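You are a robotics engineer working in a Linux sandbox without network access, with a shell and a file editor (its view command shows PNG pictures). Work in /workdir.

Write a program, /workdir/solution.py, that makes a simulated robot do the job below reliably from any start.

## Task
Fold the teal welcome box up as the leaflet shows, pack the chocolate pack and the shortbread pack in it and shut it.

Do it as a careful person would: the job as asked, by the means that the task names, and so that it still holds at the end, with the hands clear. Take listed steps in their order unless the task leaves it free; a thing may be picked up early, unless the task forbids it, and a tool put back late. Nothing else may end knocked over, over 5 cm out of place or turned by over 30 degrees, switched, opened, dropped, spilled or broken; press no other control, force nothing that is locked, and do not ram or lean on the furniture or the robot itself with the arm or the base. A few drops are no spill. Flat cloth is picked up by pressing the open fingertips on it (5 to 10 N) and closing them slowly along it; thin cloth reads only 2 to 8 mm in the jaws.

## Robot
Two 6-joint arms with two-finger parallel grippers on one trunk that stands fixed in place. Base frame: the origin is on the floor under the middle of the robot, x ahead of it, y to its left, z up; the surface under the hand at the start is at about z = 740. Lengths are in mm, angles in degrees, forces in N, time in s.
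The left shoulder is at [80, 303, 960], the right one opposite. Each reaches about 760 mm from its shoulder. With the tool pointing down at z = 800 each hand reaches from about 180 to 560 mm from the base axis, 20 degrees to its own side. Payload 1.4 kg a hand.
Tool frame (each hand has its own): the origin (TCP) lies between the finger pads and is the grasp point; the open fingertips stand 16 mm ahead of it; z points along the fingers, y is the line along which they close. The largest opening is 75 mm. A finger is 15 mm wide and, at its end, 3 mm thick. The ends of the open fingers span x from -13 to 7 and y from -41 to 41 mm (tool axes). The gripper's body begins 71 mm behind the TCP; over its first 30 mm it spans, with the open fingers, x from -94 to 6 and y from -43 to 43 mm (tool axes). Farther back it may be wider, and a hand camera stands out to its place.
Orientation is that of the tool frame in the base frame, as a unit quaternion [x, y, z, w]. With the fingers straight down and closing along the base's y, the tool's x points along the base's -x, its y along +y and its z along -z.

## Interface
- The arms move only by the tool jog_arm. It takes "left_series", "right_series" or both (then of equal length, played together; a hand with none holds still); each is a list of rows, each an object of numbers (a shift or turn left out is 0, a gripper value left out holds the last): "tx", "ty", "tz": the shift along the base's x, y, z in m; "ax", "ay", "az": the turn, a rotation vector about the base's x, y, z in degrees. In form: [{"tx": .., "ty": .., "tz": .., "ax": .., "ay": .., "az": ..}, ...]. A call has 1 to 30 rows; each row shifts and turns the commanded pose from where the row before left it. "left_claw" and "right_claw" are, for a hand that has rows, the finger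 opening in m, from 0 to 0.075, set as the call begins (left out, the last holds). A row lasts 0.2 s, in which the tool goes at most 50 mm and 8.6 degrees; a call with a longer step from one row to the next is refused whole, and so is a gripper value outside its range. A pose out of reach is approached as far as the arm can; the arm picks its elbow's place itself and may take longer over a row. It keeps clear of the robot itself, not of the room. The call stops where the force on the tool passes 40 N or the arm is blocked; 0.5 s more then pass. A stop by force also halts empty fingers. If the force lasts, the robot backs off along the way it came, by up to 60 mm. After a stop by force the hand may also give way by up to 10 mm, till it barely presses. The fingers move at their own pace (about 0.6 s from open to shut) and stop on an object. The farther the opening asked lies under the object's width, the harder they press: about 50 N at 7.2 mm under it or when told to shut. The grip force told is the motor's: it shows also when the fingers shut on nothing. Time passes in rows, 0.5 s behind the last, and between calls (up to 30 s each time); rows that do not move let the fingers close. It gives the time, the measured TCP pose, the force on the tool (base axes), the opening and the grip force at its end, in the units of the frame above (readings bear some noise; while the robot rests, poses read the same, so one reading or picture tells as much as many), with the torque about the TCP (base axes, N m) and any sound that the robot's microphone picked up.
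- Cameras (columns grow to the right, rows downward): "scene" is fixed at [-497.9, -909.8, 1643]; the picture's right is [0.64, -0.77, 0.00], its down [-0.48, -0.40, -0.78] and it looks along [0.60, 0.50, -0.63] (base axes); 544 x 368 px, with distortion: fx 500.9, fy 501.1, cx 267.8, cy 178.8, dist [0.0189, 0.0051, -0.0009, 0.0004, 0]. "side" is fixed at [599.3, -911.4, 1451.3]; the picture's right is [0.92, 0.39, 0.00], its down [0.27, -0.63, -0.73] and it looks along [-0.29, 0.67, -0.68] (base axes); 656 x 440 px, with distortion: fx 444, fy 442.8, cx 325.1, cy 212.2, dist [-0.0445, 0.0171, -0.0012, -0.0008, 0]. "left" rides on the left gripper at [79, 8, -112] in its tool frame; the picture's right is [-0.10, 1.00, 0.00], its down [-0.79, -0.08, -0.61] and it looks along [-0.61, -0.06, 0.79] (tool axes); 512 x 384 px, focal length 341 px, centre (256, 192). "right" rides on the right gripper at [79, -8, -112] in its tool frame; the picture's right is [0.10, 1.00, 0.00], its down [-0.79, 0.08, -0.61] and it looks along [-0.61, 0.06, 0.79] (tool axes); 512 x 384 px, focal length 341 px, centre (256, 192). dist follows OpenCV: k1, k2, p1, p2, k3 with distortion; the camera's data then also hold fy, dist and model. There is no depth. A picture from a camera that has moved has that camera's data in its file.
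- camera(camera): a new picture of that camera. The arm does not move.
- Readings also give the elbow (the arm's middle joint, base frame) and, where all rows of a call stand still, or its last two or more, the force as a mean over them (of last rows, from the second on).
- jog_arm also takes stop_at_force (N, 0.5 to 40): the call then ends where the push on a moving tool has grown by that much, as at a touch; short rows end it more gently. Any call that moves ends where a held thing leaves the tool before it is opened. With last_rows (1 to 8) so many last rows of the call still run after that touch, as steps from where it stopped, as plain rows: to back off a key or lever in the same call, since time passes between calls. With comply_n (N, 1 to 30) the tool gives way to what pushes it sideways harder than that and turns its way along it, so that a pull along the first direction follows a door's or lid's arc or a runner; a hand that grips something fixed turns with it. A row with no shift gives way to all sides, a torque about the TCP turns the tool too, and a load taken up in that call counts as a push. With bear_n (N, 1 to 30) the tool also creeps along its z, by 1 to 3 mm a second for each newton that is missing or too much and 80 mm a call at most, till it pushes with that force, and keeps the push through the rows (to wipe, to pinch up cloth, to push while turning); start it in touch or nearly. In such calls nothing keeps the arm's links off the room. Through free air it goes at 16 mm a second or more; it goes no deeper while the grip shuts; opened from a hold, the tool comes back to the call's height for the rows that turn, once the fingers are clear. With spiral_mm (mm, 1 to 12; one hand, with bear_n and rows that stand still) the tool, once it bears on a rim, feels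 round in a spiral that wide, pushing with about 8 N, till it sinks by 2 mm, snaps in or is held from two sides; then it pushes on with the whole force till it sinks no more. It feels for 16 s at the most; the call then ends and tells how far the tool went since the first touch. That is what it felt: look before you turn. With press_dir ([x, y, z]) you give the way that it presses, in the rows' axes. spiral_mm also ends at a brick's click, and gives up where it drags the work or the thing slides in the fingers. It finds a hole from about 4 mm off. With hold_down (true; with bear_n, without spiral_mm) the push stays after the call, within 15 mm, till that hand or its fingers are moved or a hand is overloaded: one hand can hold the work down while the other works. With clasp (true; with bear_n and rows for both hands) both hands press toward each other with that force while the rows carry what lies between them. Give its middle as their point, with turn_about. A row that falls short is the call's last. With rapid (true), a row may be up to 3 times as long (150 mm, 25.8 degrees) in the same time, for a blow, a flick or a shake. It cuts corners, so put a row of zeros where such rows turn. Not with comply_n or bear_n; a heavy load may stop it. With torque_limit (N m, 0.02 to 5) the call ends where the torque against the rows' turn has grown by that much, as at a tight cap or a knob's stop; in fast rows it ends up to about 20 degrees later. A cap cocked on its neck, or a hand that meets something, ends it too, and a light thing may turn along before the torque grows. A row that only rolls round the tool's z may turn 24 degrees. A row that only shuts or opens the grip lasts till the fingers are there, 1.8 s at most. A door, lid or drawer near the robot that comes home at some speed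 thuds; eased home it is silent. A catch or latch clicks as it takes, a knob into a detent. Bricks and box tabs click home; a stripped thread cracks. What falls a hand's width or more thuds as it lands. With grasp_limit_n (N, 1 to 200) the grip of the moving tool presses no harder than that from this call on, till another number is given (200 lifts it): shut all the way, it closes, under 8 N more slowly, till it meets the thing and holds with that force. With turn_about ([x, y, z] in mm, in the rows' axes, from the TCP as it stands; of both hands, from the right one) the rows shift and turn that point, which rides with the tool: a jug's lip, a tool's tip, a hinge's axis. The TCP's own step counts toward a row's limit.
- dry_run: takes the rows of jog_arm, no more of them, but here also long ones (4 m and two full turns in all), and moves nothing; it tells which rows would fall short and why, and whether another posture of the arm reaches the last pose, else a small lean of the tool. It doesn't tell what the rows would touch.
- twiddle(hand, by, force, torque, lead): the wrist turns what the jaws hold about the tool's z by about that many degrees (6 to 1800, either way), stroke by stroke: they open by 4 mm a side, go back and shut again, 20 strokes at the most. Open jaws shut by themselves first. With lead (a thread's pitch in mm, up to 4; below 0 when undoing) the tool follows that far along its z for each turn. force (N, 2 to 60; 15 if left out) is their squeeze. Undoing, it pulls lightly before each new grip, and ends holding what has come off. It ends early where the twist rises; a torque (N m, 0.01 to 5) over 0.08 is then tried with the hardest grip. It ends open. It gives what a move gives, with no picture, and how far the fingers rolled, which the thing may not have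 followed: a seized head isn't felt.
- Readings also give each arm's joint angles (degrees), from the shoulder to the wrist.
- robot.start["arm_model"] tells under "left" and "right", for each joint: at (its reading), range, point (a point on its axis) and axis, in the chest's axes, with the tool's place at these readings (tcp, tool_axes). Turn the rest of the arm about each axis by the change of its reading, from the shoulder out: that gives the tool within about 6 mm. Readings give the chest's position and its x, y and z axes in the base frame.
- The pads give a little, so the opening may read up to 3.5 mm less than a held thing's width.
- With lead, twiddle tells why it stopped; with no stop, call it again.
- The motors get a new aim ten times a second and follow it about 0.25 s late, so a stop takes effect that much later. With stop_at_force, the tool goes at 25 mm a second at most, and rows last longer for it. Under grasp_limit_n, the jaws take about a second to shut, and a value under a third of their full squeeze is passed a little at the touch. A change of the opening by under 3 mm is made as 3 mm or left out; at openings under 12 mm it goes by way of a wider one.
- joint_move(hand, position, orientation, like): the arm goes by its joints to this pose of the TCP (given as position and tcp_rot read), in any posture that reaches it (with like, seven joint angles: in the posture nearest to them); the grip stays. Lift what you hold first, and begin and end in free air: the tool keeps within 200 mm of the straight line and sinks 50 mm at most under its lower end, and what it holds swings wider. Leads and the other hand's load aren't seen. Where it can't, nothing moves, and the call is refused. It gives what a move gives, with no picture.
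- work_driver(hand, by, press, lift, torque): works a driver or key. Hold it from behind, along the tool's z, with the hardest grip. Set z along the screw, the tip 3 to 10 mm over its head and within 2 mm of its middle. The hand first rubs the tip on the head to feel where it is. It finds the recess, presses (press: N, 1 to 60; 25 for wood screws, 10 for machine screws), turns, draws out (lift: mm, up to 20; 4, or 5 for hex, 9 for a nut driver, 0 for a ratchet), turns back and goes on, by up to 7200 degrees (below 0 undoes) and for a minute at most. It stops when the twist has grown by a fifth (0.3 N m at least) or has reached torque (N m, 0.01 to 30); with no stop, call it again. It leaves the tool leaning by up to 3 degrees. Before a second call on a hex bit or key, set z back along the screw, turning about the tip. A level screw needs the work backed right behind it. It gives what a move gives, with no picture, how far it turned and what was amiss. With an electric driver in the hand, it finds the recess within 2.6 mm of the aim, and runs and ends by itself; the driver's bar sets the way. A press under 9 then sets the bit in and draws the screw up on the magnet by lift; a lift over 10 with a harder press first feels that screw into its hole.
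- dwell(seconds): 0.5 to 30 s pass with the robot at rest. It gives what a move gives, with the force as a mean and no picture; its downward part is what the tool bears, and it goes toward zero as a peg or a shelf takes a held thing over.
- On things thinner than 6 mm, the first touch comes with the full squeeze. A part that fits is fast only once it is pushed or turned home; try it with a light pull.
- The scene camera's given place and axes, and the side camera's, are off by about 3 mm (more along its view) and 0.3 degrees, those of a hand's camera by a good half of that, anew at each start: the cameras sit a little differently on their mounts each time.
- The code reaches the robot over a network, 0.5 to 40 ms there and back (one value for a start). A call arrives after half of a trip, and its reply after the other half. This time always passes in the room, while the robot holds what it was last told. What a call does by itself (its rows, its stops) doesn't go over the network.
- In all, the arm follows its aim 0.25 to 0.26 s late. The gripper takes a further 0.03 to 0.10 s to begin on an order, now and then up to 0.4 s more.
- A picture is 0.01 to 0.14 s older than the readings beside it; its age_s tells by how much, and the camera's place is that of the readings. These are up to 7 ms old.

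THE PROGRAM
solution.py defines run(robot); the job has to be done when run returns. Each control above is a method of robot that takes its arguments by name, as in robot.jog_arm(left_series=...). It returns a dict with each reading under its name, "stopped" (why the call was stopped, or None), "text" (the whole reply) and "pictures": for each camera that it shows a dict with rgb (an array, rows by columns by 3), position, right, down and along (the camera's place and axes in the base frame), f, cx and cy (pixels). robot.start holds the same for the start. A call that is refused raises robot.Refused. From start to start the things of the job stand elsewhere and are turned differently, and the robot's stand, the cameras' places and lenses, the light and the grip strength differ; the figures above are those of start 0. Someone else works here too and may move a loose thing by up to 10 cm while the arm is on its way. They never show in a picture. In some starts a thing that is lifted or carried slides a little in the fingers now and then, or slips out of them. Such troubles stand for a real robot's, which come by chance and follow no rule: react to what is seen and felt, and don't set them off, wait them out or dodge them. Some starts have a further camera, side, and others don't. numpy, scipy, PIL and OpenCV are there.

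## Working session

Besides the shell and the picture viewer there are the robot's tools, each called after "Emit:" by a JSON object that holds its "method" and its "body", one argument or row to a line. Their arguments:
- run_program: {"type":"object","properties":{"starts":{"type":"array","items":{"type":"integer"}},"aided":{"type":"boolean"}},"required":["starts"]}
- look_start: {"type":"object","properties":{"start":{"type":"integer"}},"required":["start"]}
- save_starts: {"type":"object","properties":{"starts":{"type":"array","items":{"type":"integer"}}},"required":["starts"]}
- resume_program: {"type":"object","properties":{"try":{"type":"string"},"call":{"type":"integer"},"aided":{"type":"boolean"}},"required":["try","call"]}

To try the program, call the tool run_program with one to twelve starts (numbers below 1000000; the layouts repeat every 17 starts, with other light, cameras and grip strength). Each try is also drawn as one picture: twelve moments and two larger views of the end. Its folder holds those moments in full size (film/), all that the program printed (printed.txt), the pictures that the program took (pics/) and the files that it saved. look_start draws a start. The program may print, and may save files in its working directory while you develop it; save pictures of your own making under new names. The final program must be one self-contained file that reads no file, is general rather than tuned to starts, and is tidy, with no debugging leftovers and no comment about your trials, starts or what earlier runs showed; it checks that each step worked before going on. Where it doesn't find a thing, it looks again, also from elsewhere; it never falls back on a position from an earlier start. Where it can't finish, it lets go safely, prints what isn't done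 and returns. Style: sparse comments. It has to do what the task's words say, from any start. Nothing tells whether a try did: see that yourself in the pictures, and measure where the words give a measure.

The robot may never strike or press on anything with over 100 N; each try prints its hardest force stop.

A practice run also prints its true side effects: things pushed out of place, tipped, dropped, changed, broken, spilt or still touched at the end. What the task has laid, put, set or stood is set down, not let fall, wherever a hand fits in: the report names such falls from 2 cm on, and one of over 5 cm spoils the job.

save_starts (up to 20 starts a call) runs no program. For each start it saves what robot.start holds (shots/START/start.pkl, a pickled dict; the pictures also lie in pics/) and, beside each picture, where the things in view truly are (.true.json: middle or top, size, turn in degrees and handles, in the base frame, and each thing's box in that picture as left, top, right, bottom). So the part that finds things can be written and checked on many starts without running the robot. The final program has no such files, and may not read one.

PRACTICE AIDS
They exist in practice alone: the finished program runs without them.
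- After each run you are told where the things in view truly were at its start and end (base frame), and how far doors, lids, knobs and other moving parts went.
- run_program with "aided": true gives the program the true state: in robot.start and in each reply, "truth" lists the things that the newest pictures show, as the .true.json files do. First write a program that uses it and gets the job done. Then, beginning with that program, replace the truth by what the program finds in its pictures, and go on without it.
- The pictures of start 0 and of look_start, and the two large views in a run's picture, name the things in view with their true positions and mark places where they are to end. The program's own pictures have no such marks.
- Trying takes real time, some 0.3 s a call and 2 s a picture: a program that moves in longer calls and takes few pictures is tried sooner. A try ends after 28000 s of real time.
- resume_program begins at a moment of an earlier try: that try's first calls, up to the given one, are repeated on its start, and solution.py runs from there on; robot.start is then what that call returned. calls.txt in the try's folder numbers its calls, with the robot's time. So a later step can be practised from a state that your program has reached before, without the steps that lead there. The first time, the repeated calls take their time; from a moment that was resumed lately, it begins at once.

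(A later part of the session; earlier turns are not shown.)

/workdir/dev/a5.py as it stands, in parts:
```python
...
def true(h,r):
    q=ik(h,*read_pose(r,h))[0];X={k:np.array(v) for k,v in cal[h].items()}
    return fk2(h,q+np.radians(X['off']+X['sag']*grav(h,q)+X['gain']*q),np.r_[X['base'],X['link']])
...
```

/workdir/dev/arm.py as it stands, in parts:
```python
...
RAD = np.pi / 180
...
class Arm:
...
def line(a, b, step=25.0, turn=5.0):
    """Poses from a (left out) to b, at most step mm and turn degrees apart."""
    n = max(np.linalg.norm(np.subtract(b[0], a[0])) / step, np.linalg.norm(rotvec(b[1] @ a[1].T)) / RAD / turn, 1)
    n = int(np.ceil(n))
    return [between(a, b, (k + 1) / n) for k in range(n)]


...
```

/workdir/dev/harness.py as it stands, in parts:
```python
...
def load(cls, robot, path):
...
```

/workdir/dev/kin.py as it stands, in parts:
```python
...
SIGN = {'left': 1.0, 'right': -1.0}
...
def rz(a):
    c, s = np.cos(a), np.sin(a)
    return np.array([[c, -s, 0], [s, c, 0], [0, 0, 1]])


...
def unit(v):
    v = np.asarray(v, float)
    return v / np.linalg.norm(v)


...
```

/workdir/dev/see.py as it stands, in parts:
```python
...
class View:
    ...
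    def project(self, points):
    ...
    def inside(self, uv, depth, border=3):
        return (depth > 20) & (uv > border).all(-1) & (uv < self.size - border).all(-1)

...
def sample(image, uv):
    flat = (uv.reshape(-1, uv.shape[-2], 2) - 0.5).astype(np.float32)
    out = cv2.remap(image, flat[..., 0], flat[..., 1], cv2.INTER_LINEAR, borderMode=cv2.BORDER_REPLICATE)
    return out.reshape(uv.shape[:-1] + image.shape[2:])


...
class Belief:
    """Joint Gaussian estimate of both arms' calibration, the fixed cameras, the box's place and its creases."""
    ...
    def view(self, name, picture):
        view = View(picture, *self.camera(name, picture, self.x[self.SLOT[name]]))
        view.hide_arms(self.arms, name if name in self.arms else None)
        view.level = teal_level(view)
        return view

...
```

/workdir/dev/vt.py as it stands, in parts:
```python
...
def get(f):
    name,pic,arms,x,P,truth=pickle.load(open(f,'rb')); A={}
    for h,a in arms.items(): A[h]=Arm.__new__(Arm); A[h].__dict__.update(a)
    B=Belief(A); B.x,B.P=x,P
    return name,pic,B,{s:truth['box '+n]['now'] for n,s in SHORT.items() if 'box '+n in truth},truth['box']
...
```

View /workdir/runs/067_start10/film.png

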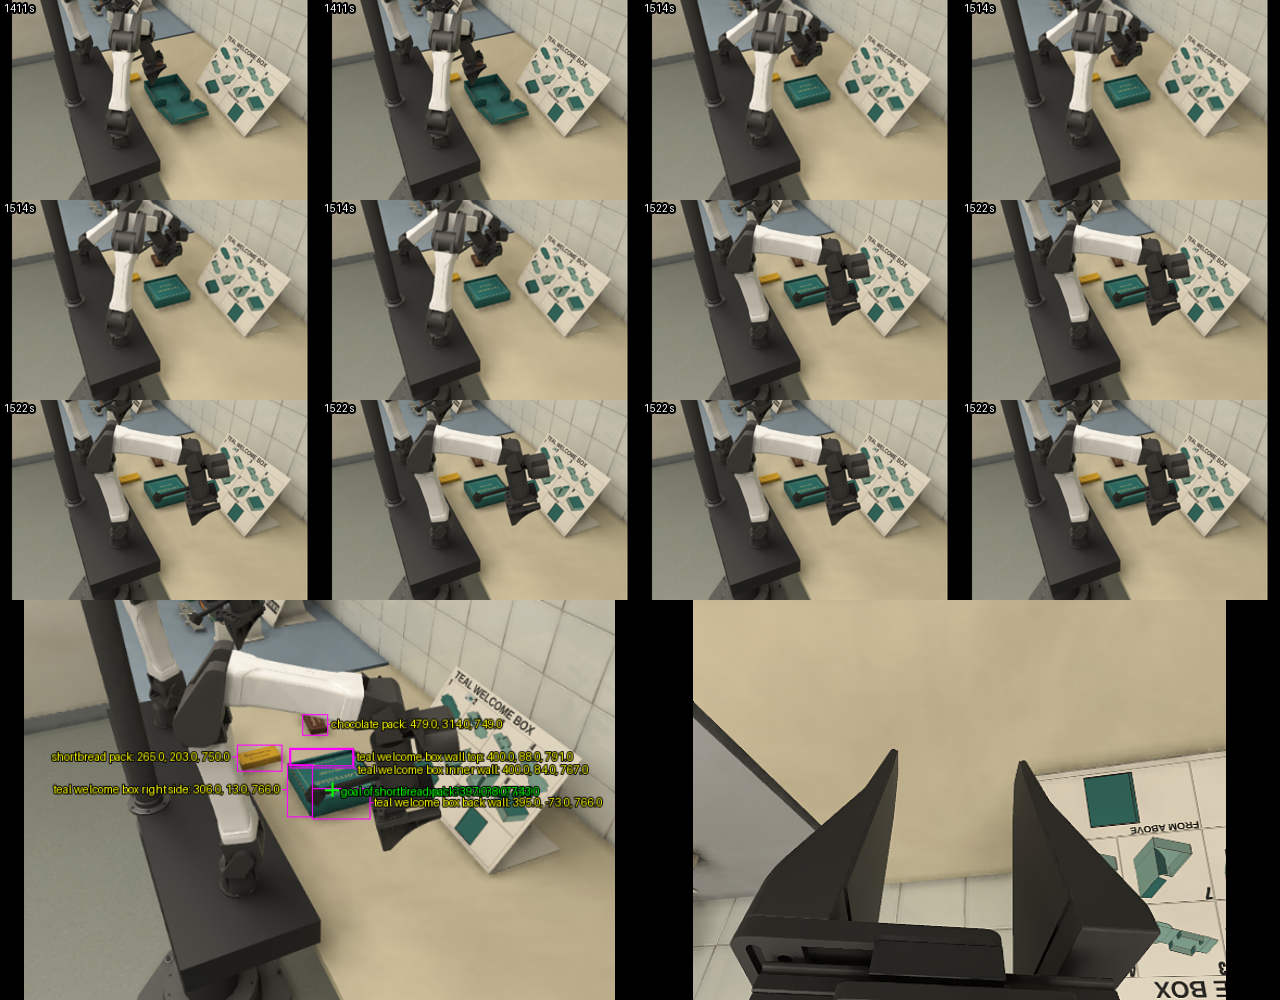

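```bash
cd /workdir/dev; cat x3.py; cat off.py mock.py build.sh M L; cat x16.py x14.py; cat ../shots/10/pics/*scene*.true.json | head -c 2500
```

```text
def tipoff(R, side, w):
    ys = [side * w / 2] if side else [-3, 3]
    c = np.array([(x, y, 16) for x in (-5, 6) for y in ys])
    return c[(c @ R.T)[:, 2].argmin()]
def boot(robot):
    robot = Spy(robot); J = Cell(robot); robot.job = J; B = J.belief
    J.fixtures = np.array([(555 + .72 * z, y, 740 + z) for y in range(-400, 40, 15) for z in range(0, 270, 10)])
    pic = robot.start['pictures']['scene']
    B.place[:] = find_blank([B.view('scene', pic)])[0]; B.update('scene', pic)
    J.park('right')
    for h in ('left', 'right'):
        for k in range(6): J.survey(h)
        J.park(h)
        log(np.degrees(J.arms[h].trail).round(2).T.tolist())
    J.look('scene')
    save(J, 'cal')
    return J
def run(robot):
    J = boot(robot); robot = J.robot
    L, Rr = J.arms['left'], J.arms['right']
    def tip(A, o): p, R2 = A.pose(); return J.in_box(p + R2 @ o)
    R = leaning(-40, 30, 140); oh = tipoff(R, 0, 0); p = J.spot(55, 10, 2.7) - R @ oh
    J.travel('left', p + [0, 0, 30], R, 0)
    J.go('left', p + [0, 0, 6], R, 10); log(tip(L, oh), J.settle('left', p + [0, 0, 6], R, point=oh), tip(L, oh))
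    for f in (3, 12):
        J.go('left', p, R, 10, force=-UP * f); log('hold', f, tip(L, oh), L.force)
    out = J.way(-1, 0); up = UP
    R = frame(-UP - .1 * out + np.tan(30 * RAD) * np.array([0, 1, 0]), -out); o = tipoff(R, -1, 75)
    def pose(r, z): return J.spot(-91.5 - r, 25, z) - R @ o, R
    J.travel('right', *pose(53, 30), 75); J.go('right', *pose(53, 6), 10); log(tip(Rr, o)); log('settle', J.settle('right', *pose(53, 6), .7, point=o), tip(Rr, o))
    J.go('right', *pose(53, 0), 3, force=-2 * up); log('down', tip(Rr, o), Rr.force)
    save(J, 'down')
    for f in (2.5, 5):
        J.go('right', *pose(49, 0), 3, force=-1 * up - f * out); log('in', tip(Rr, o), Rr.force, np.degrees(Rr.behind), robot.tell())
    for a in (2, 4, 7, 10, 15, 20, 25, 35, 45, 55, 65):
        c, s = np.cos(a * RAD), np.sin(a * RAD)
        J.go('right', *pose(49 * c, 49 * s), 5, force=-5 * (c * out + s * up) * (1 if a < 30 else .3)); log(a, tip(Rr, o), Rr.force, np.degrees(Rr.behind), robot.tell())
    for r in (0, -10, -20, -30, -38):
        J.go('right', *pose(r, 30), 6); log('push', r, tip(Rr, o), Rr.force, np.degrees(Rr.behind), robot.tell())
        J.go('right', *pose(42, 30), 10); log('  back', tip(Rr, o), robot.tell())
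    robot.dwell(seconds=20); log(robot.tell())
    J.go('right', *pose(42, 100), 20); J.snap('right'); J.snap('side'); J.snap('scene'); log(robot.tell())
    save(J, 'end'); finish(J)
# offline access to a checkpoint
import os, runpy, numpy as np
os.environ['MOCK'] = '1'; os.makedirs('/tmp/mock', exist_ok=True); os.chdir('/tmp/mock')
G = runpy.run_path('/workdir/solution.py'); G = G['run'].__globals__; globals().update({k: v for k, v in G.items() if not k.startswith('__')})
class R0:
    start = {}; Refused = Exception
    def adopt(s, j): pass
def ck(path, cls=None): return load(cls or Folder, R0(), '/workdir/runs/' + path)
def marks(J, moves, skip, beside=None, n=6):
    out = []
    for m in moves:
        other = J.arms[OTHER[m.hand]]
        poses = beside.outline() if beside else [(*HOME[other.hand], 75)]
        S = J.space(m.hand, skip, [(other.solve(*p[:2])[0], p[2]) for p in poses]); S.marks = np.full(4, -9.)
        f = S.rate(m.outline()); out.append((f - m.cost, m.options, round(f, 2), round(m.cost, 2), np.round(S.marks, 2).tolist()))
    for o in sorted(out, key=lambda o: -o[0])[:n]: print(*o[1:])
import os, sys, runpy, time, numpy as np
os.environ['MOCK'] = '1'; os.makedirs('/tmp/mock', exist_ok=True); os.chdir('/tmp/mock')
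from scipy.spatial.transform import Rotation as Rot
G = runpy.run_path('/workdir/solution.py')
class Mock:
    class Refused(Exception): pass
    def __init__(s): s.start = {}; s.t = 0; s.n = 0
    def adopt(s, job): s.job = job; s.w = {h: a.width for h, a in job.arms.items()}
    def reply(s):
        r = {'stopped': None, 'text': '', 'time': s.t}; s.n += 1
        for h, a in s.job.arms.items():
            p, R = G['fk'](h, a.aim)
            r.update({h + '_position': p, h + '_tcp_rot': Rot.from_matrix(R).as_quat(), h + '_width': s.w[h], h + '_wrist_force': [0, 0, 0], h + '_grip_force': 9})
        return r
    def jog_arm(s, **k):
        for h in s.w:
            if h + '_claw' in k: assert 0 <= k[h + '_claw'] <= .075 and h + '_series' in k; s.w[h] = 9 if k[h + '_claw'] == .003 else max(k[h + '_claw'] * 1000, 2)
            s.t += .2 * len(k.get(h + '_series', []))
        return s.reply()
    def joint_move(s, **k): return s.reply()
    def dwell(s, seconds): s.t += seconds; return s.reply()
m = Mock(); t = time.time()
try: G['run'](m)
finally: print('mock calls', m.n, 'sim', round(m.t), 'real', round(time.time() - t))
#!/bin/bash
# usage: build.sh files...
cd /workdir/dev
cat kin.py arm.py box.py see.py plan.py job.py folds.py "$@" | grep -vE '^from (kin|arm|box|see|job|plan|folds|ears|front|lid|packs|shut|table) import \*' > ../solution.py
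python3 -m py_compile ../solution.py && rm -rf ../__pycache__
#!/bin/bash
/workdir/dev/L ${1:-170} ${2:-400} 's/ T \([0-9]*,-*[0-9]*\) y/ \1 y/; s/; the commanded.*//; s/np.float64//g; s/\(\.[0-9]\)[0-9]\{4,\}/\1/g; s/  */ /g' | grep -vE "${3:-^look| nip}"
#!/bin/bash
cd /workdir/runs; d=$(ls -d [0-9]* | tail -1); echo $d; sed "${3:-s/T [0-9]*,-*[0-9]* y-*[0-9]* /T /}" $d/log.txt | cut -c1-${1:-150} | tail -n ${2:-200}
def run(robot):
    J = fresh(Lid, robot, '056_start10/ck_back.pkl'); robot = J.robot
    try:
        for name in ('wing+', 'wing-'):
            for k in range(2):
                if J.belief.angle(name) < 50: J.fold_wing(name)
        save(J, 'wings')
        J.fold_flap()
        J.park('left'); J.park('right'); J.snap('scene'); log(robot.tell()); save(J, 'all')
    except Trouble as e: log(e)
    finally: finish(J)
def run(robot):
    J = fresh(Front, robot, '048_start10/ck_pried.pkl'); robot = J.robot
    try:
        J.raise_front(); save(J, 'raised')
        if J.belief.angle('front') > 25: J.roll_front()
        J.park('left'); J.park('right'); J.snap('scene'); log(robot.tell()); save(J, 'all')
    except Trouble as e: log(e)
    finally: finish(J)
{"time_s": 0.0, "things": [{"name": "teal welcome box", "centre": [354.0, -43.0, 741.0], "size": [183.0, 163.0, 3.0], "yaw": 177.0, "tilt": 0, "foot_top_z": [740.0, 743.0], "box": [236, 164, 323, 218]}, {"name": "chocolate pack", "centre": [479.0, 314.0, 749.0], "size": [115.0, 50.0, 19.0], "yaw": 81.0, "tilt": 0, "foot_top_z": [740.0, 759.0], "box": [263, 109, 279, 124]}, {"name": "teal welcome box inside", "top": [354.0, -45.0, 743.0], "size": [156.0, 126.0], "yaw": 177.0}, {"name": "shortbread pack", "centre": [265.0, 203.0, 750.0], "size": [110.0, 52.0, 21.0], "yaw": 0.0, "tilt": 0, "foot_top_z": [740.0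, 761.0], "box": [220, 133, 237, 152]}, {"name": "teal welcome box right side", "centre": [238.0, -37.0, 741.0], "moves": "turns", "axis": [0.06, 1.0, 0.0], "pivot": [263.0, -38.0, 741.0], "now": 0.0, "shut_open": [90.0, 0.0], "box": [220, 179, 256, 222]}, {"name": "teal welcome box inner wall", "centre": [363.0, 118.0, 741.0], "handles": [[364.0, 134.0, 741.0]], "moves": "turns", "axis": [1.0, -0.06, 0.0], "pivot": [362.0, 94.0, 741.0], "now": 0.0, "shut_open": [90.0, 0.0], "box": [227, 144, 289, 167]}, {"name": "teal welcome box right front ear", "centre": [244.0, 70.0, 741.0], "handles": [[250.0, 93.0, 741.0]], "moves": "turns", "axis": [1.0, -0.06, 0.0], "pivot": [242.0, 41.0, 741.0], "now": -0.0, "shut_open": [90.0, 0.0], "box": [218, 167, 235, 183]}, {"name": "teal welcome box wall top", "centre": [362.0, 91.0, 741.0], "moves": "turns", "axis": [1.0, -0.06, 0.0], "pivot": [361.0, 87.0, 741.0], "now": -0.0, "shut_open": [90.0, 0.0], "box": [231, 153, 290, 167]}, {"name": "teal welcome box right back ear", "centre": [232.0, -142.0, 741.0], "handles": [[235.0, -164.0, 741.0]], "moves": "turns", "axis": [-1.0, 0.06, 0.0], "pivot": [233.0, -115.0, 741.0], "now": 0.0, "shut_open": [90.0, 0.0], "box": [238, 216, 262, 236]}, {"name": "teal welcome box front wall", "centre": [360.0, 63.0, 741.0], "moves": "turns", "axis": [1.0, -0.06, 0.0], "pivot": [359.0, 38.0, 741.0], "now": -0.0, "shut_open": [90.0, 0.0], "box": [230, 154, 297, 179]}, {"name": "teal welcome box back wall", "centre": [348.0, -150.0, 741.0], "moves": "turns", "axis": [-1.0, 0.06, 0.0], "pivot": [349.0, -125.0, 741.0], "now": -0.0, "shut_open": [90.0, 0.0], "box": [256, 200, 331, 231]}, {"name": "teal welcome box left side", "centre": [470.0, -50.0, 741.0], "moves": "turns", "axis": [-0.06, -1.0, 0.0], "pivot":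 [445.0, -49.0, 741.0], "now": 0.0, "shut_open": [90.0, 0.0], "box": [298, 161, 
```

```bash
cd /workdir; python3 - <<'E'
import json,glob,pickle,numpy as np,cv2
for s in range(17):
    T={}
    seen={}
    for f in sorted(glob.glob(f'shots/{s}/pics/*.true.json')):
        cam=f.split('_')[-1].split('.')[0]
        for t in json.load(open(f))['things']:
            T[t['name']]=t; seen.setdefault(t['name'],[]).append(cam[:2])
    b=T.get('teal welcome box')
    o=f"{s:2d} box {b['centre'][:2]} {b['yaw']:.0f} " if b else f"{s} nobox"
    for n in ('chocolate pack','shortbread pack'):
        t=T.get(n)
        o+= f"| {n[:4]} {t['centre'][:2]} {t['yaw']:.0f} {t['size']} {','.join(seen[n])} " if t else f'| {n[:4]} none '
    print(o, [n for n in T if 'pack' not in n and 'teal welcome box' not in n])
ims=[]
for s in range(17):
    d=pickle.load(open(f'shots/{s}/start.pkl','rb'))
    im=cv2.resize(d['pictures']['scene']['rgb'],(480,325)); cv2.putText(im,str(s),(5,20),0,.7,(255,0,0),2); ims.append(im)
ims+= [np.zeros_like(ims[0])]*3
cv2.imwrite('/tmp/a.png',np.vstack([np.hstack(ims[i:i+4]) for i in range(0,20,4)])[...,::-1])
E
```

```text
 0 box [335.0, -311.0] 161 | choc [460.0, -28.0] -41 [115.0, 50.0, 19.0] le,ri,sc,si | shor [263.0, 21.0] -44 [110.0, 52.0, 21.0] le,ri,sc,si  []
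 1 box [432.0, -22.0] -169 | choc [491.0, 357.0] 123 [115.0, 50.0, 19.0] le,ri,sc,si | shor [310.0, 301.0] -127 [110.0, 52.0, 21.0] le,ri,sc,si  []
 2 box [427.0, -183.0] 157 | choc [610.0, 145.0] 57 [115.0, 50.0, 19.0] le,ri,sc,si | shor [475.0, 169.0] -95 [110.0, 52.0, 21.0] le,ri,sc,si  []
 3 box [265.0, -176.0] 147 | choc [357.0, 145.0] 165 [115.0, 50.0, 19.0] le,ri,sc,si | shor [207.0, 174.0] 28 [110.0, 52.0, 21.0] le,ri,sc,si  ['leaflet']
 4 box [427.0, -196.0] -169 | choc [655.0, 51.0] -86 [115.0, 50.0, 19.0] le,ri,sc,si | shor [401.0, 183.0] -120 [110.0, 52.0, 21.0] le,ri,sc,si  []
 5 box [496.0, -5.0] -175 | choc [496.0, 297.0] -41 [115.0, 50.0, 19.0] le,ri,sc,si | shor [352.0, 258.0] -127 [110.0, 52.0, 21.0] le,ri,sc,si  []
 6 box [456.0, -232.0] 168 | choc [531.0, 44.0] 75 [115.0, 50.0, 19.0] le,ri,sc,si | shor [354.0, 217.0] -177 [110.0, 52.0, 21.0] le,ri,sc,si  []
 7 box [308.0, -10.0] -153 | choc [421.0, 267.0] 93 [115.0, 50.0, 19.0] le,ri,sc,si | shor [294.0, 238.0] 8 [110.0, 52.0, 21.0] le,ri,sc,si  []
 8 box [451.0, -62.0] -155 | choc [506.0, 180.0] 103 [115.0, 50.0, 19.0] le,ri,sc,si | shor [342.0, 206.0] -107 [110.0, 52.0, 21.0] le,ri,sc,si  []
 9 box [341.0, -203.0] -144 | choc [433.0, 129.0] 45 [115.0, 50.0, 19.0] le,ri,sc,si | shor [259.0, 103.0] 103 [110.0, 52.0, 21.0] le,ri,sc,si  []
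10 box [354.0, -43.0] 177 | choc [479.0, 314.0] 81 [115.0, 50.0, 19.0] le,ri,sc,si | shor [265.0, 203.0] 0 [110.0, 52.0, 21.0] le,ri,sc,si  []
11 box [455.0, -233.0] 174 | choc [594.0, 50.0] -170 [115.0, 50.0, 19.0] le,ri,sc,si | shor [377.0, 97.0] 34 [110.0, 52.0, 21.0] le,ri,sc,si  []
12 box [464.0, -208.0] -153 | choc [351.0, 56.0] 68 [115.0, 50.0, 19.0] le,ri,sc,si | shor [427.0, 216.0] 178 [110.0, 52.0, 21.0] le,ri,sc,si  []
13 box [413.0, -302.0] 167 | choc [485.0, 5.0] 21 [115.0, 50.0, 19.0] le,ri,sc,si | shor [347.0, 136.0] -162 [110.0, 52.0, 21.0] le,ri,sc,si  []
14 box [410.0, -302.0] 161 | choc [430.0, 10.0] -146 [115.0, 50.0, 19.0] le,ri,sc,si | shor [392.0, 146.0] -55 [110.0, 52.0, 21.0] le,ri,sc,si  []
15 box [398.0, -181.0] -164 | choc [500.0, 55.0] -134 [115.0, 50.0, 19.0] le,ri,sc,si | shor [298.0, 82.0] -49 [110.0, 52.0, 21.0] le,ri,sc,si  []
16 box [403.0, -239.0] -162 | choc [327.0, -1.0] -12 [115.0, 50.0, 19.0] le,ri,sc,si | shor [451.0, 173.0] 132 [110.0, 52.0, 21.0] le,ri,sc,si  []
```

View /tmp/a.png

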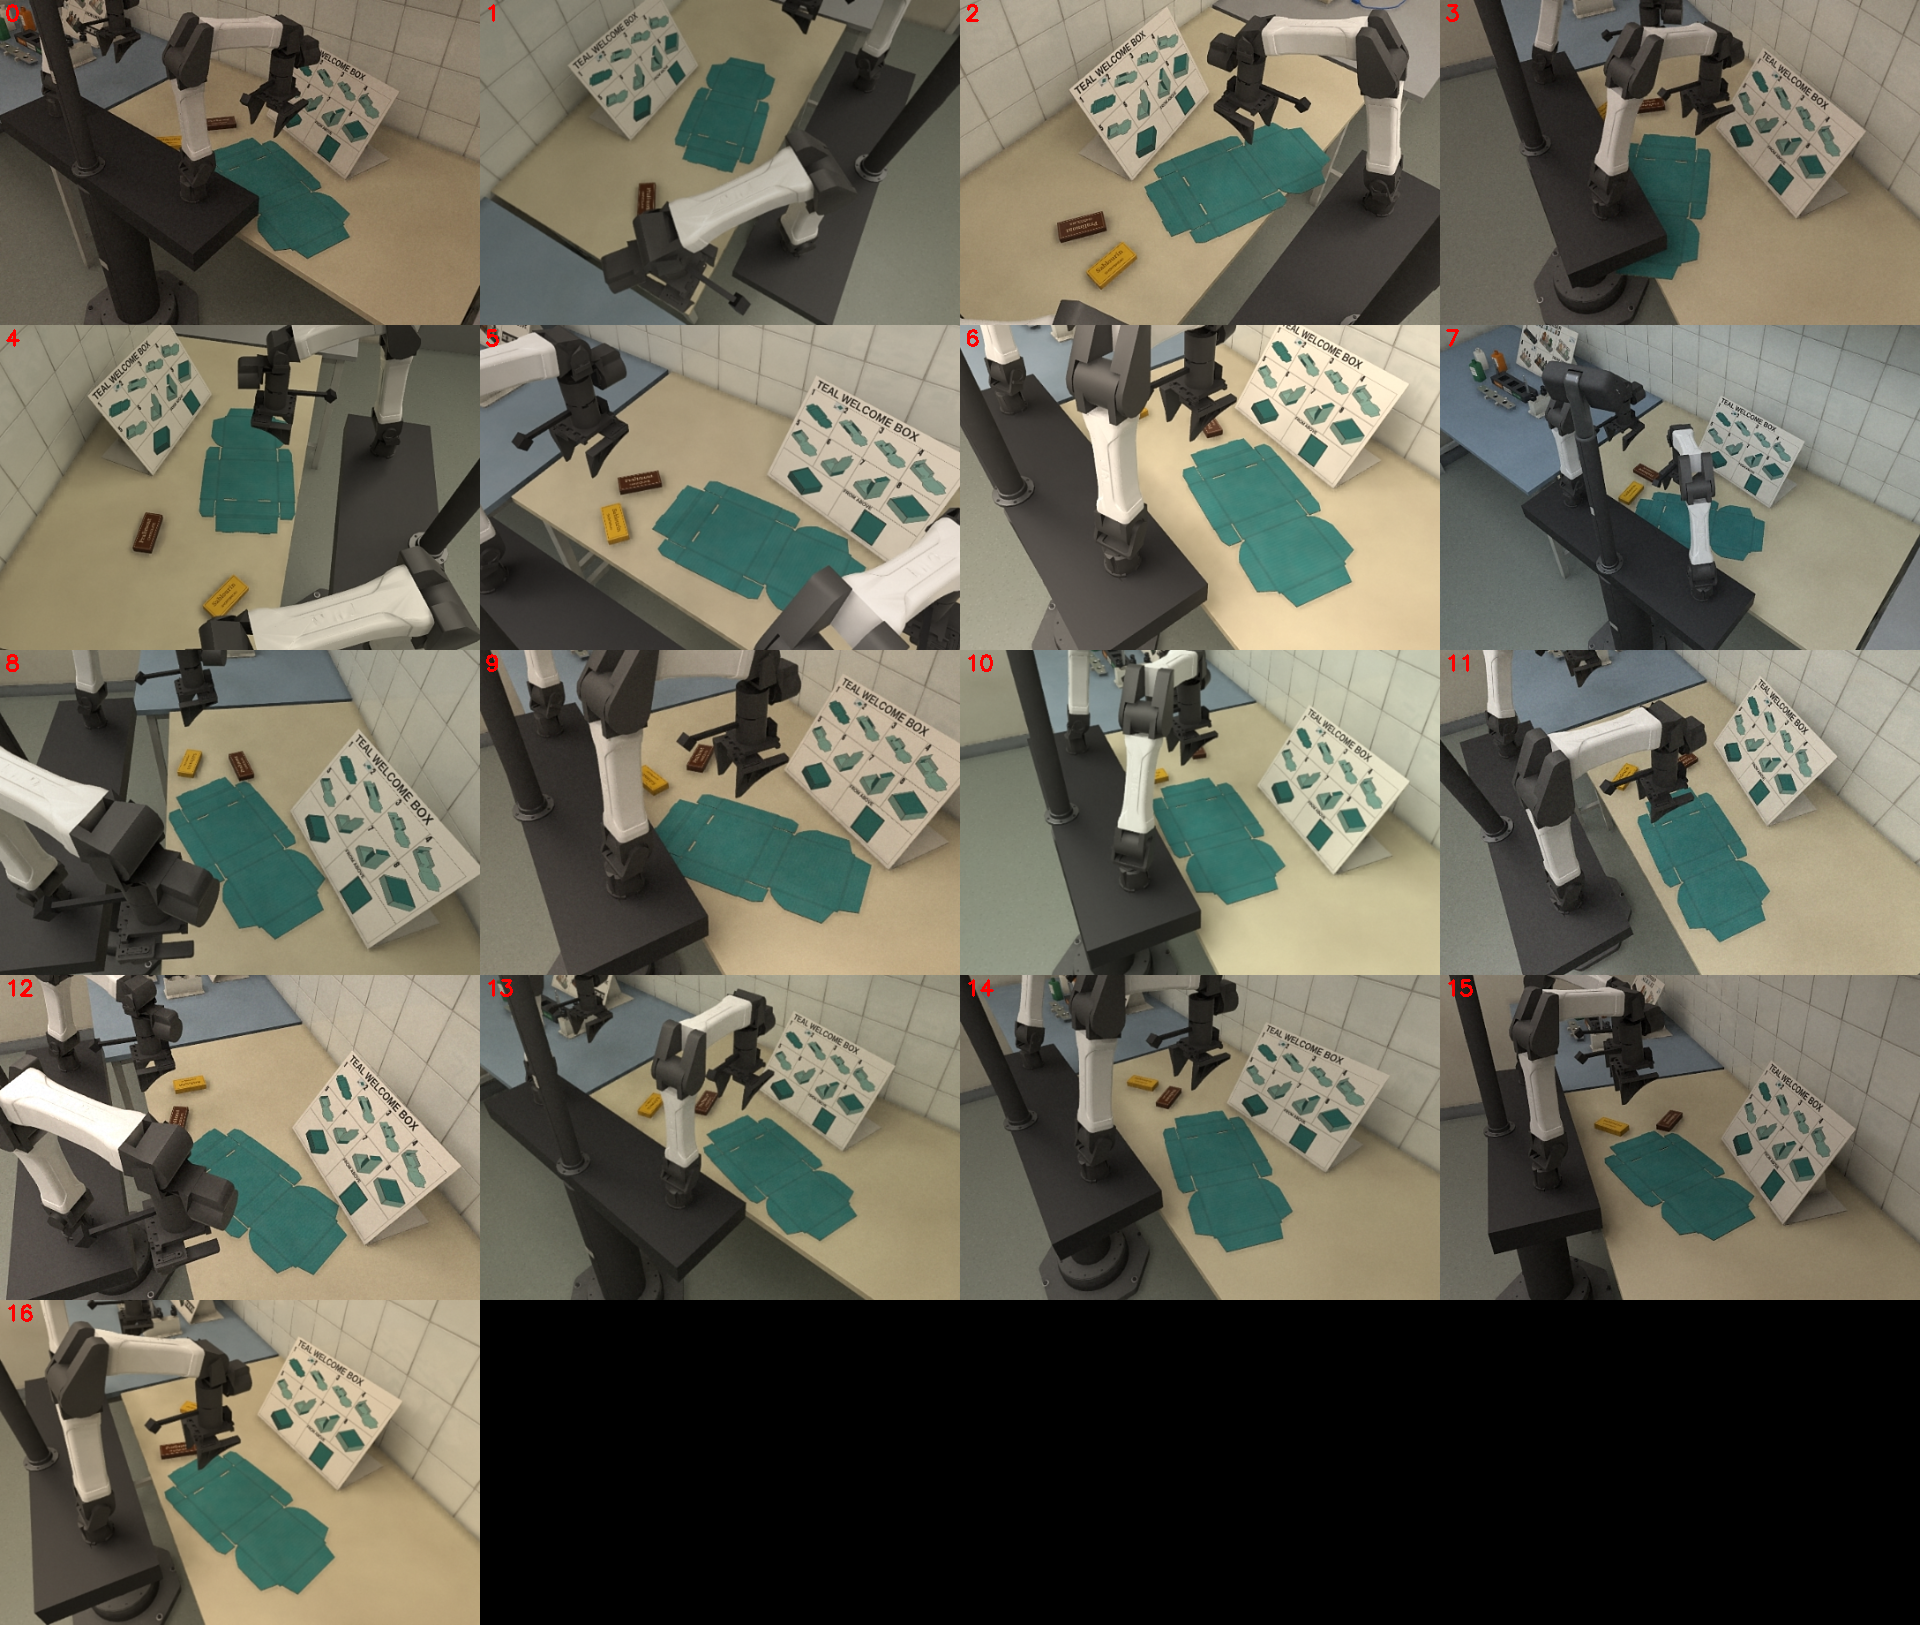

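```bash
cd /workdir/dev; cat > /tmp/c1.py <<'E'
import sys; sys.path.insert(0,'/workdir/dev')
from job import *
import json,glob,pickle
np.set_printoptions(precision=2,suppress=True,linewidth=200)
for s in range(17):
    d=pickle.load(open(f'/workdir/shots/{s}/start.pkl','rb'))
    arms={h:Arm(h,d) for h in SIGN}; B=Belief(arms)
    T={t['name']:t for f in glob.glob(f'/workdir/shots/{s}/pics/*.true.json') for t in json.load(open(f))['things']}
    if 'leaflet' in T: print(T['leaflet'])
    o=''
    for cam in ('scene','side'):
        if cam not in d['pictures']: continue
        v=B.view(cam,d['pictures'][cam])
        def col(P):
            uv,dep=v.project(P); ok=v.inside(uv,dep)&(sample(v.hidden,uv[None])[0]==0)
            return np.median(sample(v.rgb,uv[None])[0][ok],0) if ok.sum()>5 else np.zeros(3)
        g=np.indices((9,5)).reshape(2,-1).T*10-[40,20]
        cs=[]
        for n in ('chocolate pack','shortbread pack'):
            t=T[n]; cs.append(col(np.c_[g,np.full(len(g),10)]@rz(t['yaw']*RAD).T+t['centre']))
        cs.append(col(np.array([(x,y,740) for x in range(300,560,20) for y in range(0,340,20)])))
        cs.append(col(np.array([(x,y,740) for x in range(130,240,10) for y in range(-200,200,20)])))
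        o+=' | '+' '.join(str(np.int32(c)) for c in cs)
    print(s,o, sorted(d['pictures']))
E
python3 /tmp/c1.py
```

```text
0  | [69 45 31] [112  80  27] [145 125  94] [0 0 0] | [70 46 32] [132 100  38] [132 121  96] [78 68 49] ['left', 'right', 'scene', 'side']
1  | [68 44 27] [0 0 0] [44 84 76] [67 66 56] | [83 57 34] [0 0 0] [ 61 107  95] [68 67 54] ['left', 'right', 'scene', 'side']
2  | [82 51 31] [175 127  31] [177 158 124] [97 95 82] | [0 0 0] [187 134  32] [184 161 124] [48 44 39] ['left', 'right', 'scene', 'side']
{'name': 'leaflet', 'centre': [622.0, -258.0, 873.0], 'size': [420.0, 193.0, 265.0], 'yaw': -88.0, 'tilt': 0, 'foot_top_z': [740.0, 1005.0], 'box': [0, 224, 190, 384]}
3  | [0 0 0] [0 0 0] [144 128 100] [34 65 60] | [0 0 0] [0 0 0] [149 133 105] [39 51 37] ['left', 'right', 'scene', 'side']
4  | [70 44 27] [161 119  29] [160 148 112] [109 108  92] | [0 0 0] [154 119  35] [157 148 116] [39 39 34] ['left', 'right', 'scene', 'side']
5  | [88 58 39] [187 139  36] [126 114  97] [67 66 57] | [110  87  71] [238 208 148] [113 119 113] [132 138 125] ['left', 'right', 'scene', 'side']
6  | [0 0 0] [0 0 0] [222 200 159] [190 171 136] | [96 65 44] [210 164  89] [188 169 134] [141 131 101] ['left', 'right', 'scene', 'side']
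7  | [74 52 39] [149 119  35] [ 94 102  92] [34 45 46] | [90 64 49] [174 132  50] [152 136 111] [40 72 67] ['left', 'right', 'scene', 'side']
8  | [79 52 33] [173 132  38] [136 121  90] [0 0 0] | [90 64 48] [217 173 105] [161 144 104] [23 20 16] ['left', 'right', 'scene', 'side']
9  | [74 42 23] [0 0 0] [176 157 122] [42 76 69] | [75 41 23] [0 0 0] [164 139 106] [40 56 50] ['left', 'right', 'scene', 'side']
10  | [0 0 0] [0 0 0] [108 118 108] [49 96 86] | [102  76  60] [193 151  64] [174 164 135] [114 112  98] ['left', 'right', 'scene', 'side']
11  | [0 0 0] [0 0 0] [0 0 0] [84 85 78] | [84 60 41] [0 0 0] [0 0 0] [104 108 101] ['left', 'right', 'scene', 'side']
12  | [0 0 0] [190 142  42] [188 167 132] [0 0 0] | [118  83  59] [201 148  56] [197 170 131] [139 130 110] ['left', 'right', 'scene', 'side']
13  | [81 58 41] [163 123  26] [163 149 113] [49 45 36] | [75 46 26] [0 0 0] [160 143 105] [101  97  80] ['left', 'right', 'scene', 'side']
14  | [71 45 28] [150 111  33] [149 134 104] [132 120  95] | [84 61 43] [153 116  36] [149 138 108] [76 71 57] ['left', 'right', 'scene', 'side']
15  | [62 41 28] [141 107  33] [127 114  89] [97 86 67] | [93 70 53] [0 0 0] [151 135 107] [0 0 0] ['left', 'right', 'scene', 'side']
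16  | [101  66  40] [0 0 0] [189 166 124] [100  95  76] | [98 62 38] [0 0 0] [194 172 134] [95 93 79] ['left', 'right', 'scene', 'side']
```

```bash
cd /workdir/dev; cat > /tmp/c2.py <<'E'
import sys; sys.path.insert(0,'/workdir/dev')
from job import *
import json,glob,pickle
d=pickle.load(open(f'/workdir/shots/3/start.pkl','rb'))
arms={h:Arm(h,d) for h in SIGN}; B=Belief(arms)
u,w=np.meshgrid(np.arange(-240,240,.5),np.arange(350,-30,-.5))
R=rz(2*RAD); sl=unit([193,0,265])
P=np.array([622,-258,740])+(np.array([-96.5,0,0])+w[...,None]*sl+u[...,None]*np.array([0,-1,0]))@R.T
out=[]
for cam in ('scene','side'):
    v=B.view(cam,d['pictures'][cam]); uv,_=v.project(P); im=np.uint8(sample(v.rgb,uv)).copy()
    for k in range(-200,201,50): cv2.line(im,((k+240)*2,0),((k+240)*2,760),(255,0,0),1)
    for k in range(0,351,50): cv2.line(im,(0,(350-k)*2),(960,(350-k)*2),(255,0,0),1)
    out.append(im)
    if cam=='scene':
        m=np.uint8(sample(v.teal,uv)>0.08); n,lab,st,c=cv2.connectedComponentsWithStats(m)
        for k in range(1,n):
            if st[k,4]>300: print(np.round([c[k][0]/2-240,350-c[k][1]/2]),st[k,2:4]/2,st[k,4]/4, np.median(sample(v.teal,uv)[lab==k]))
cv2.imwrite('/tmp/a.png',np.hstack(out)[...,::-1])
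E
python3 /tmp/c2.py
```

```text
[-58. 227.] [70.5 30.5] 955.25 0.09183247
[146. 222.] [78.5 37.5] 1190.0 0.09217606
[ 47. 227.] [71.5 28.5] 778.0 0.0894468
[-164.  218.] [84.5 36.5] 1882.5 0.24326742
[ 58. 142.] [50.5 59. ] 1528.5 0.09263524
[153. 147.] [82.  49.5] 2619.25 0.28755197
[-45. 133.] [51.  54.5] 1140.25 0.08666757
[-158.  138.] [77.  37.5] 1018.25 0.09037644
[-97.  55.] [94.5 63.5] 4125.0 0.26107544
[106.  53.] [62. 63.] 3625.25 0.30175257
```

View /tmp/a.png

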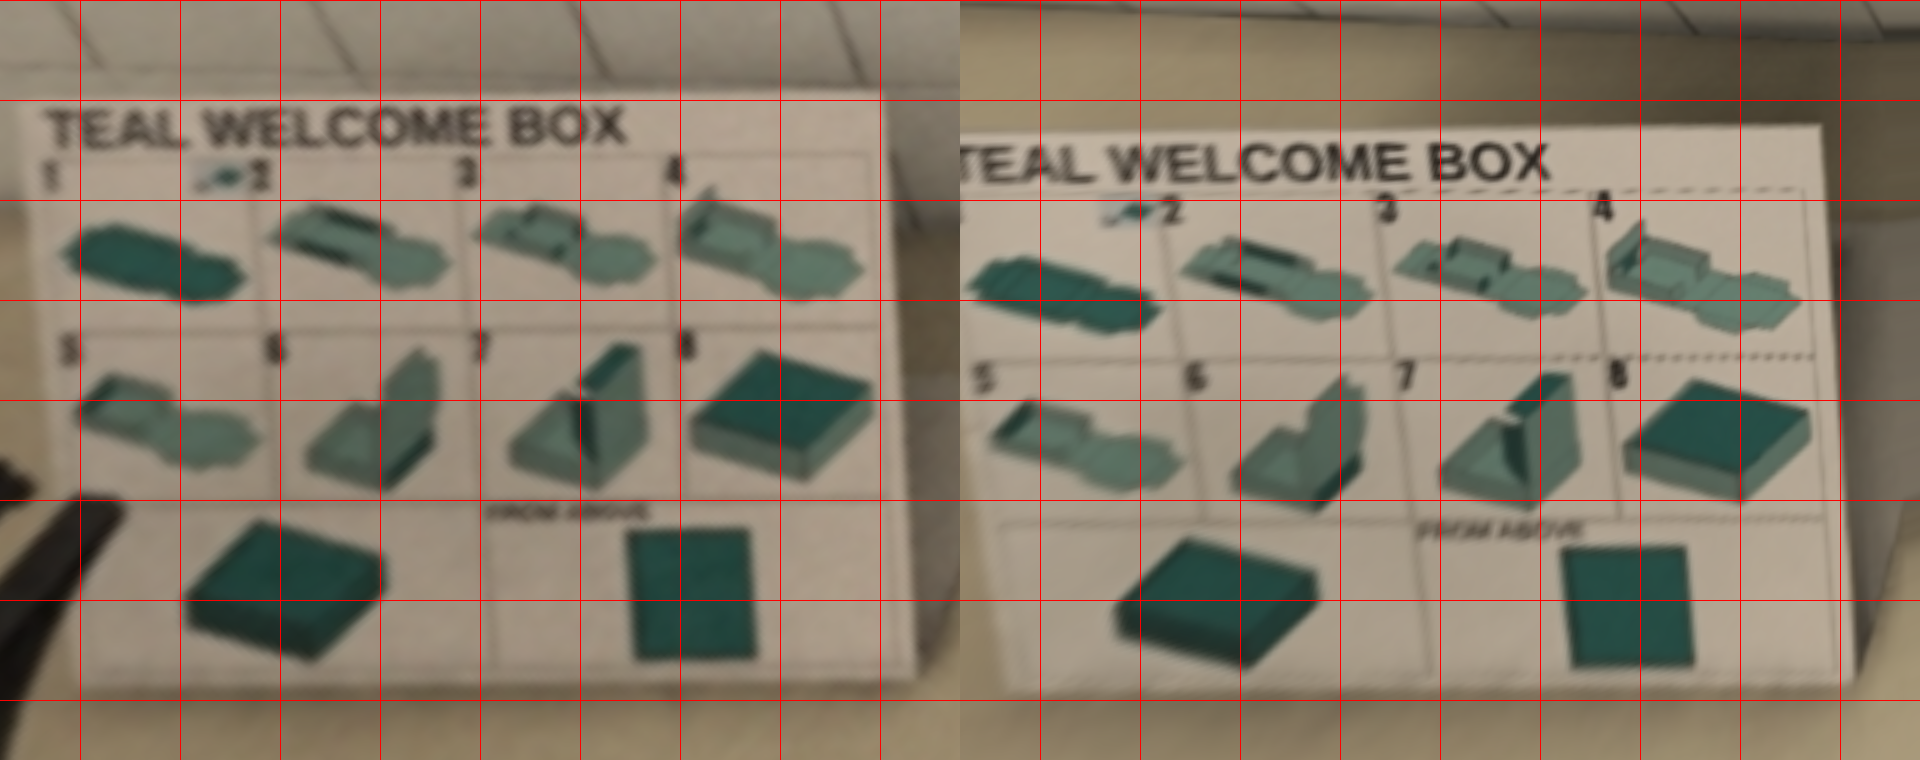

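```bash
cd /workdir/dev; cat > /tmp/c3.py <<'E'
import sys; sys.path.insert(0,'/workdir/dev')
from job import *
import json,glob,pickle
from scipy.optimize import minimize
d=pickle.load(open(f'/workdir/shots/3/start.pkl','rb'))
arms={h:Arm(h,d) for h in SIGN}; B=Belief(arms)
V=[B.view(c,d['pictures'][c]) for c in ('scene','side')]
def plane(p,u,w):
    return np.array([622,-258,740])+(np.array([p[0],0,0])+w[...,None]*np.array([np.sin(p[1]*RAD),0,np.cos(p[1]*RAD)])+u[...,None]*np.array([0,-1,0]))@rz(p[2]*RAD).T
u,w=np.meshgrid(np.arange(-190,190,2.),np.arange(280,10,-2.))
def cost(p):
    a,b=[sample(v.rgb,v.project(plane(p,u,w))[0])[...,0] for v in V]; return -np.corrcoef(a.ravel(),b.ravel())[0,1]
r=min((minimize(cost,[-96,l,2],method='Nelder-Mead') for l in (25,30,35)),key=lambda r:r.fun); print(r.x,r.fun)
u,w=np.meshgrid(np.arange(-240,240,.5),np.arange(350,-30,-.5))
v=V[0]; uv=v.project(plane(r.x,u,w))[0]; t=sample(v.teal,uv)
m=np.uint8(t>0.03); n,lab,st,c=cv2.connectedComponentsWithStats(m)
for k in range(1,n):
    if st[k,4]>300: print(np.round([c[k][0]/2-240,350-c[k][1]/2]),st[k,2:4]/2,st[k,4]/4, np.median(t[lab==k]))
print(np.median(t[m==0]))
im=np.uint8(sample(v.rgb,uv)).copy()
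for k in range(-200,201,50): cv2.line(im,((k+240)*2,0),((k+240)*2,760),(255,0,0),1)
for k in range(0,351,50): cv2.line(im,(0,(350-k)*2),(960,(350-k)*2),(255,0,0),1)
cv2.imwrite('/tmp/a.png',cv2.resize(im[...,::-1],None,fx=.6,fy=.6))
E
python3 /tmp/c3.py
```

```text
[-99.7486529   29.54803265   2.03363494] -0.8019920082560549
[158. 233.] [82.5 47. ] 2047.75 0.08335312
[-39. 236.] [78.5 37. ] 1614.75 0.08427662
[ 62. 237.] [80.  35.5] 1493.0 0.08047813
[-141.  227.] [85.  39.5] 2157.75 0.22578308
[ 67. 147.] [62.5 71. ] 2619.0 0.08363986
[161. 151.] [85. 61.] 3548.75 0.22266068
[-35. 142.] [62.5 65. ] 2192.5 0.08067946
[-142.  146.] [83.  44.5] 1942.0 0.08129201
[-90.  61.] [98.5 69.5] 4659.75 0.2494405
[111.  58.] [61.5 68. ] 4056.75 0.2990718
-0.045246735
```

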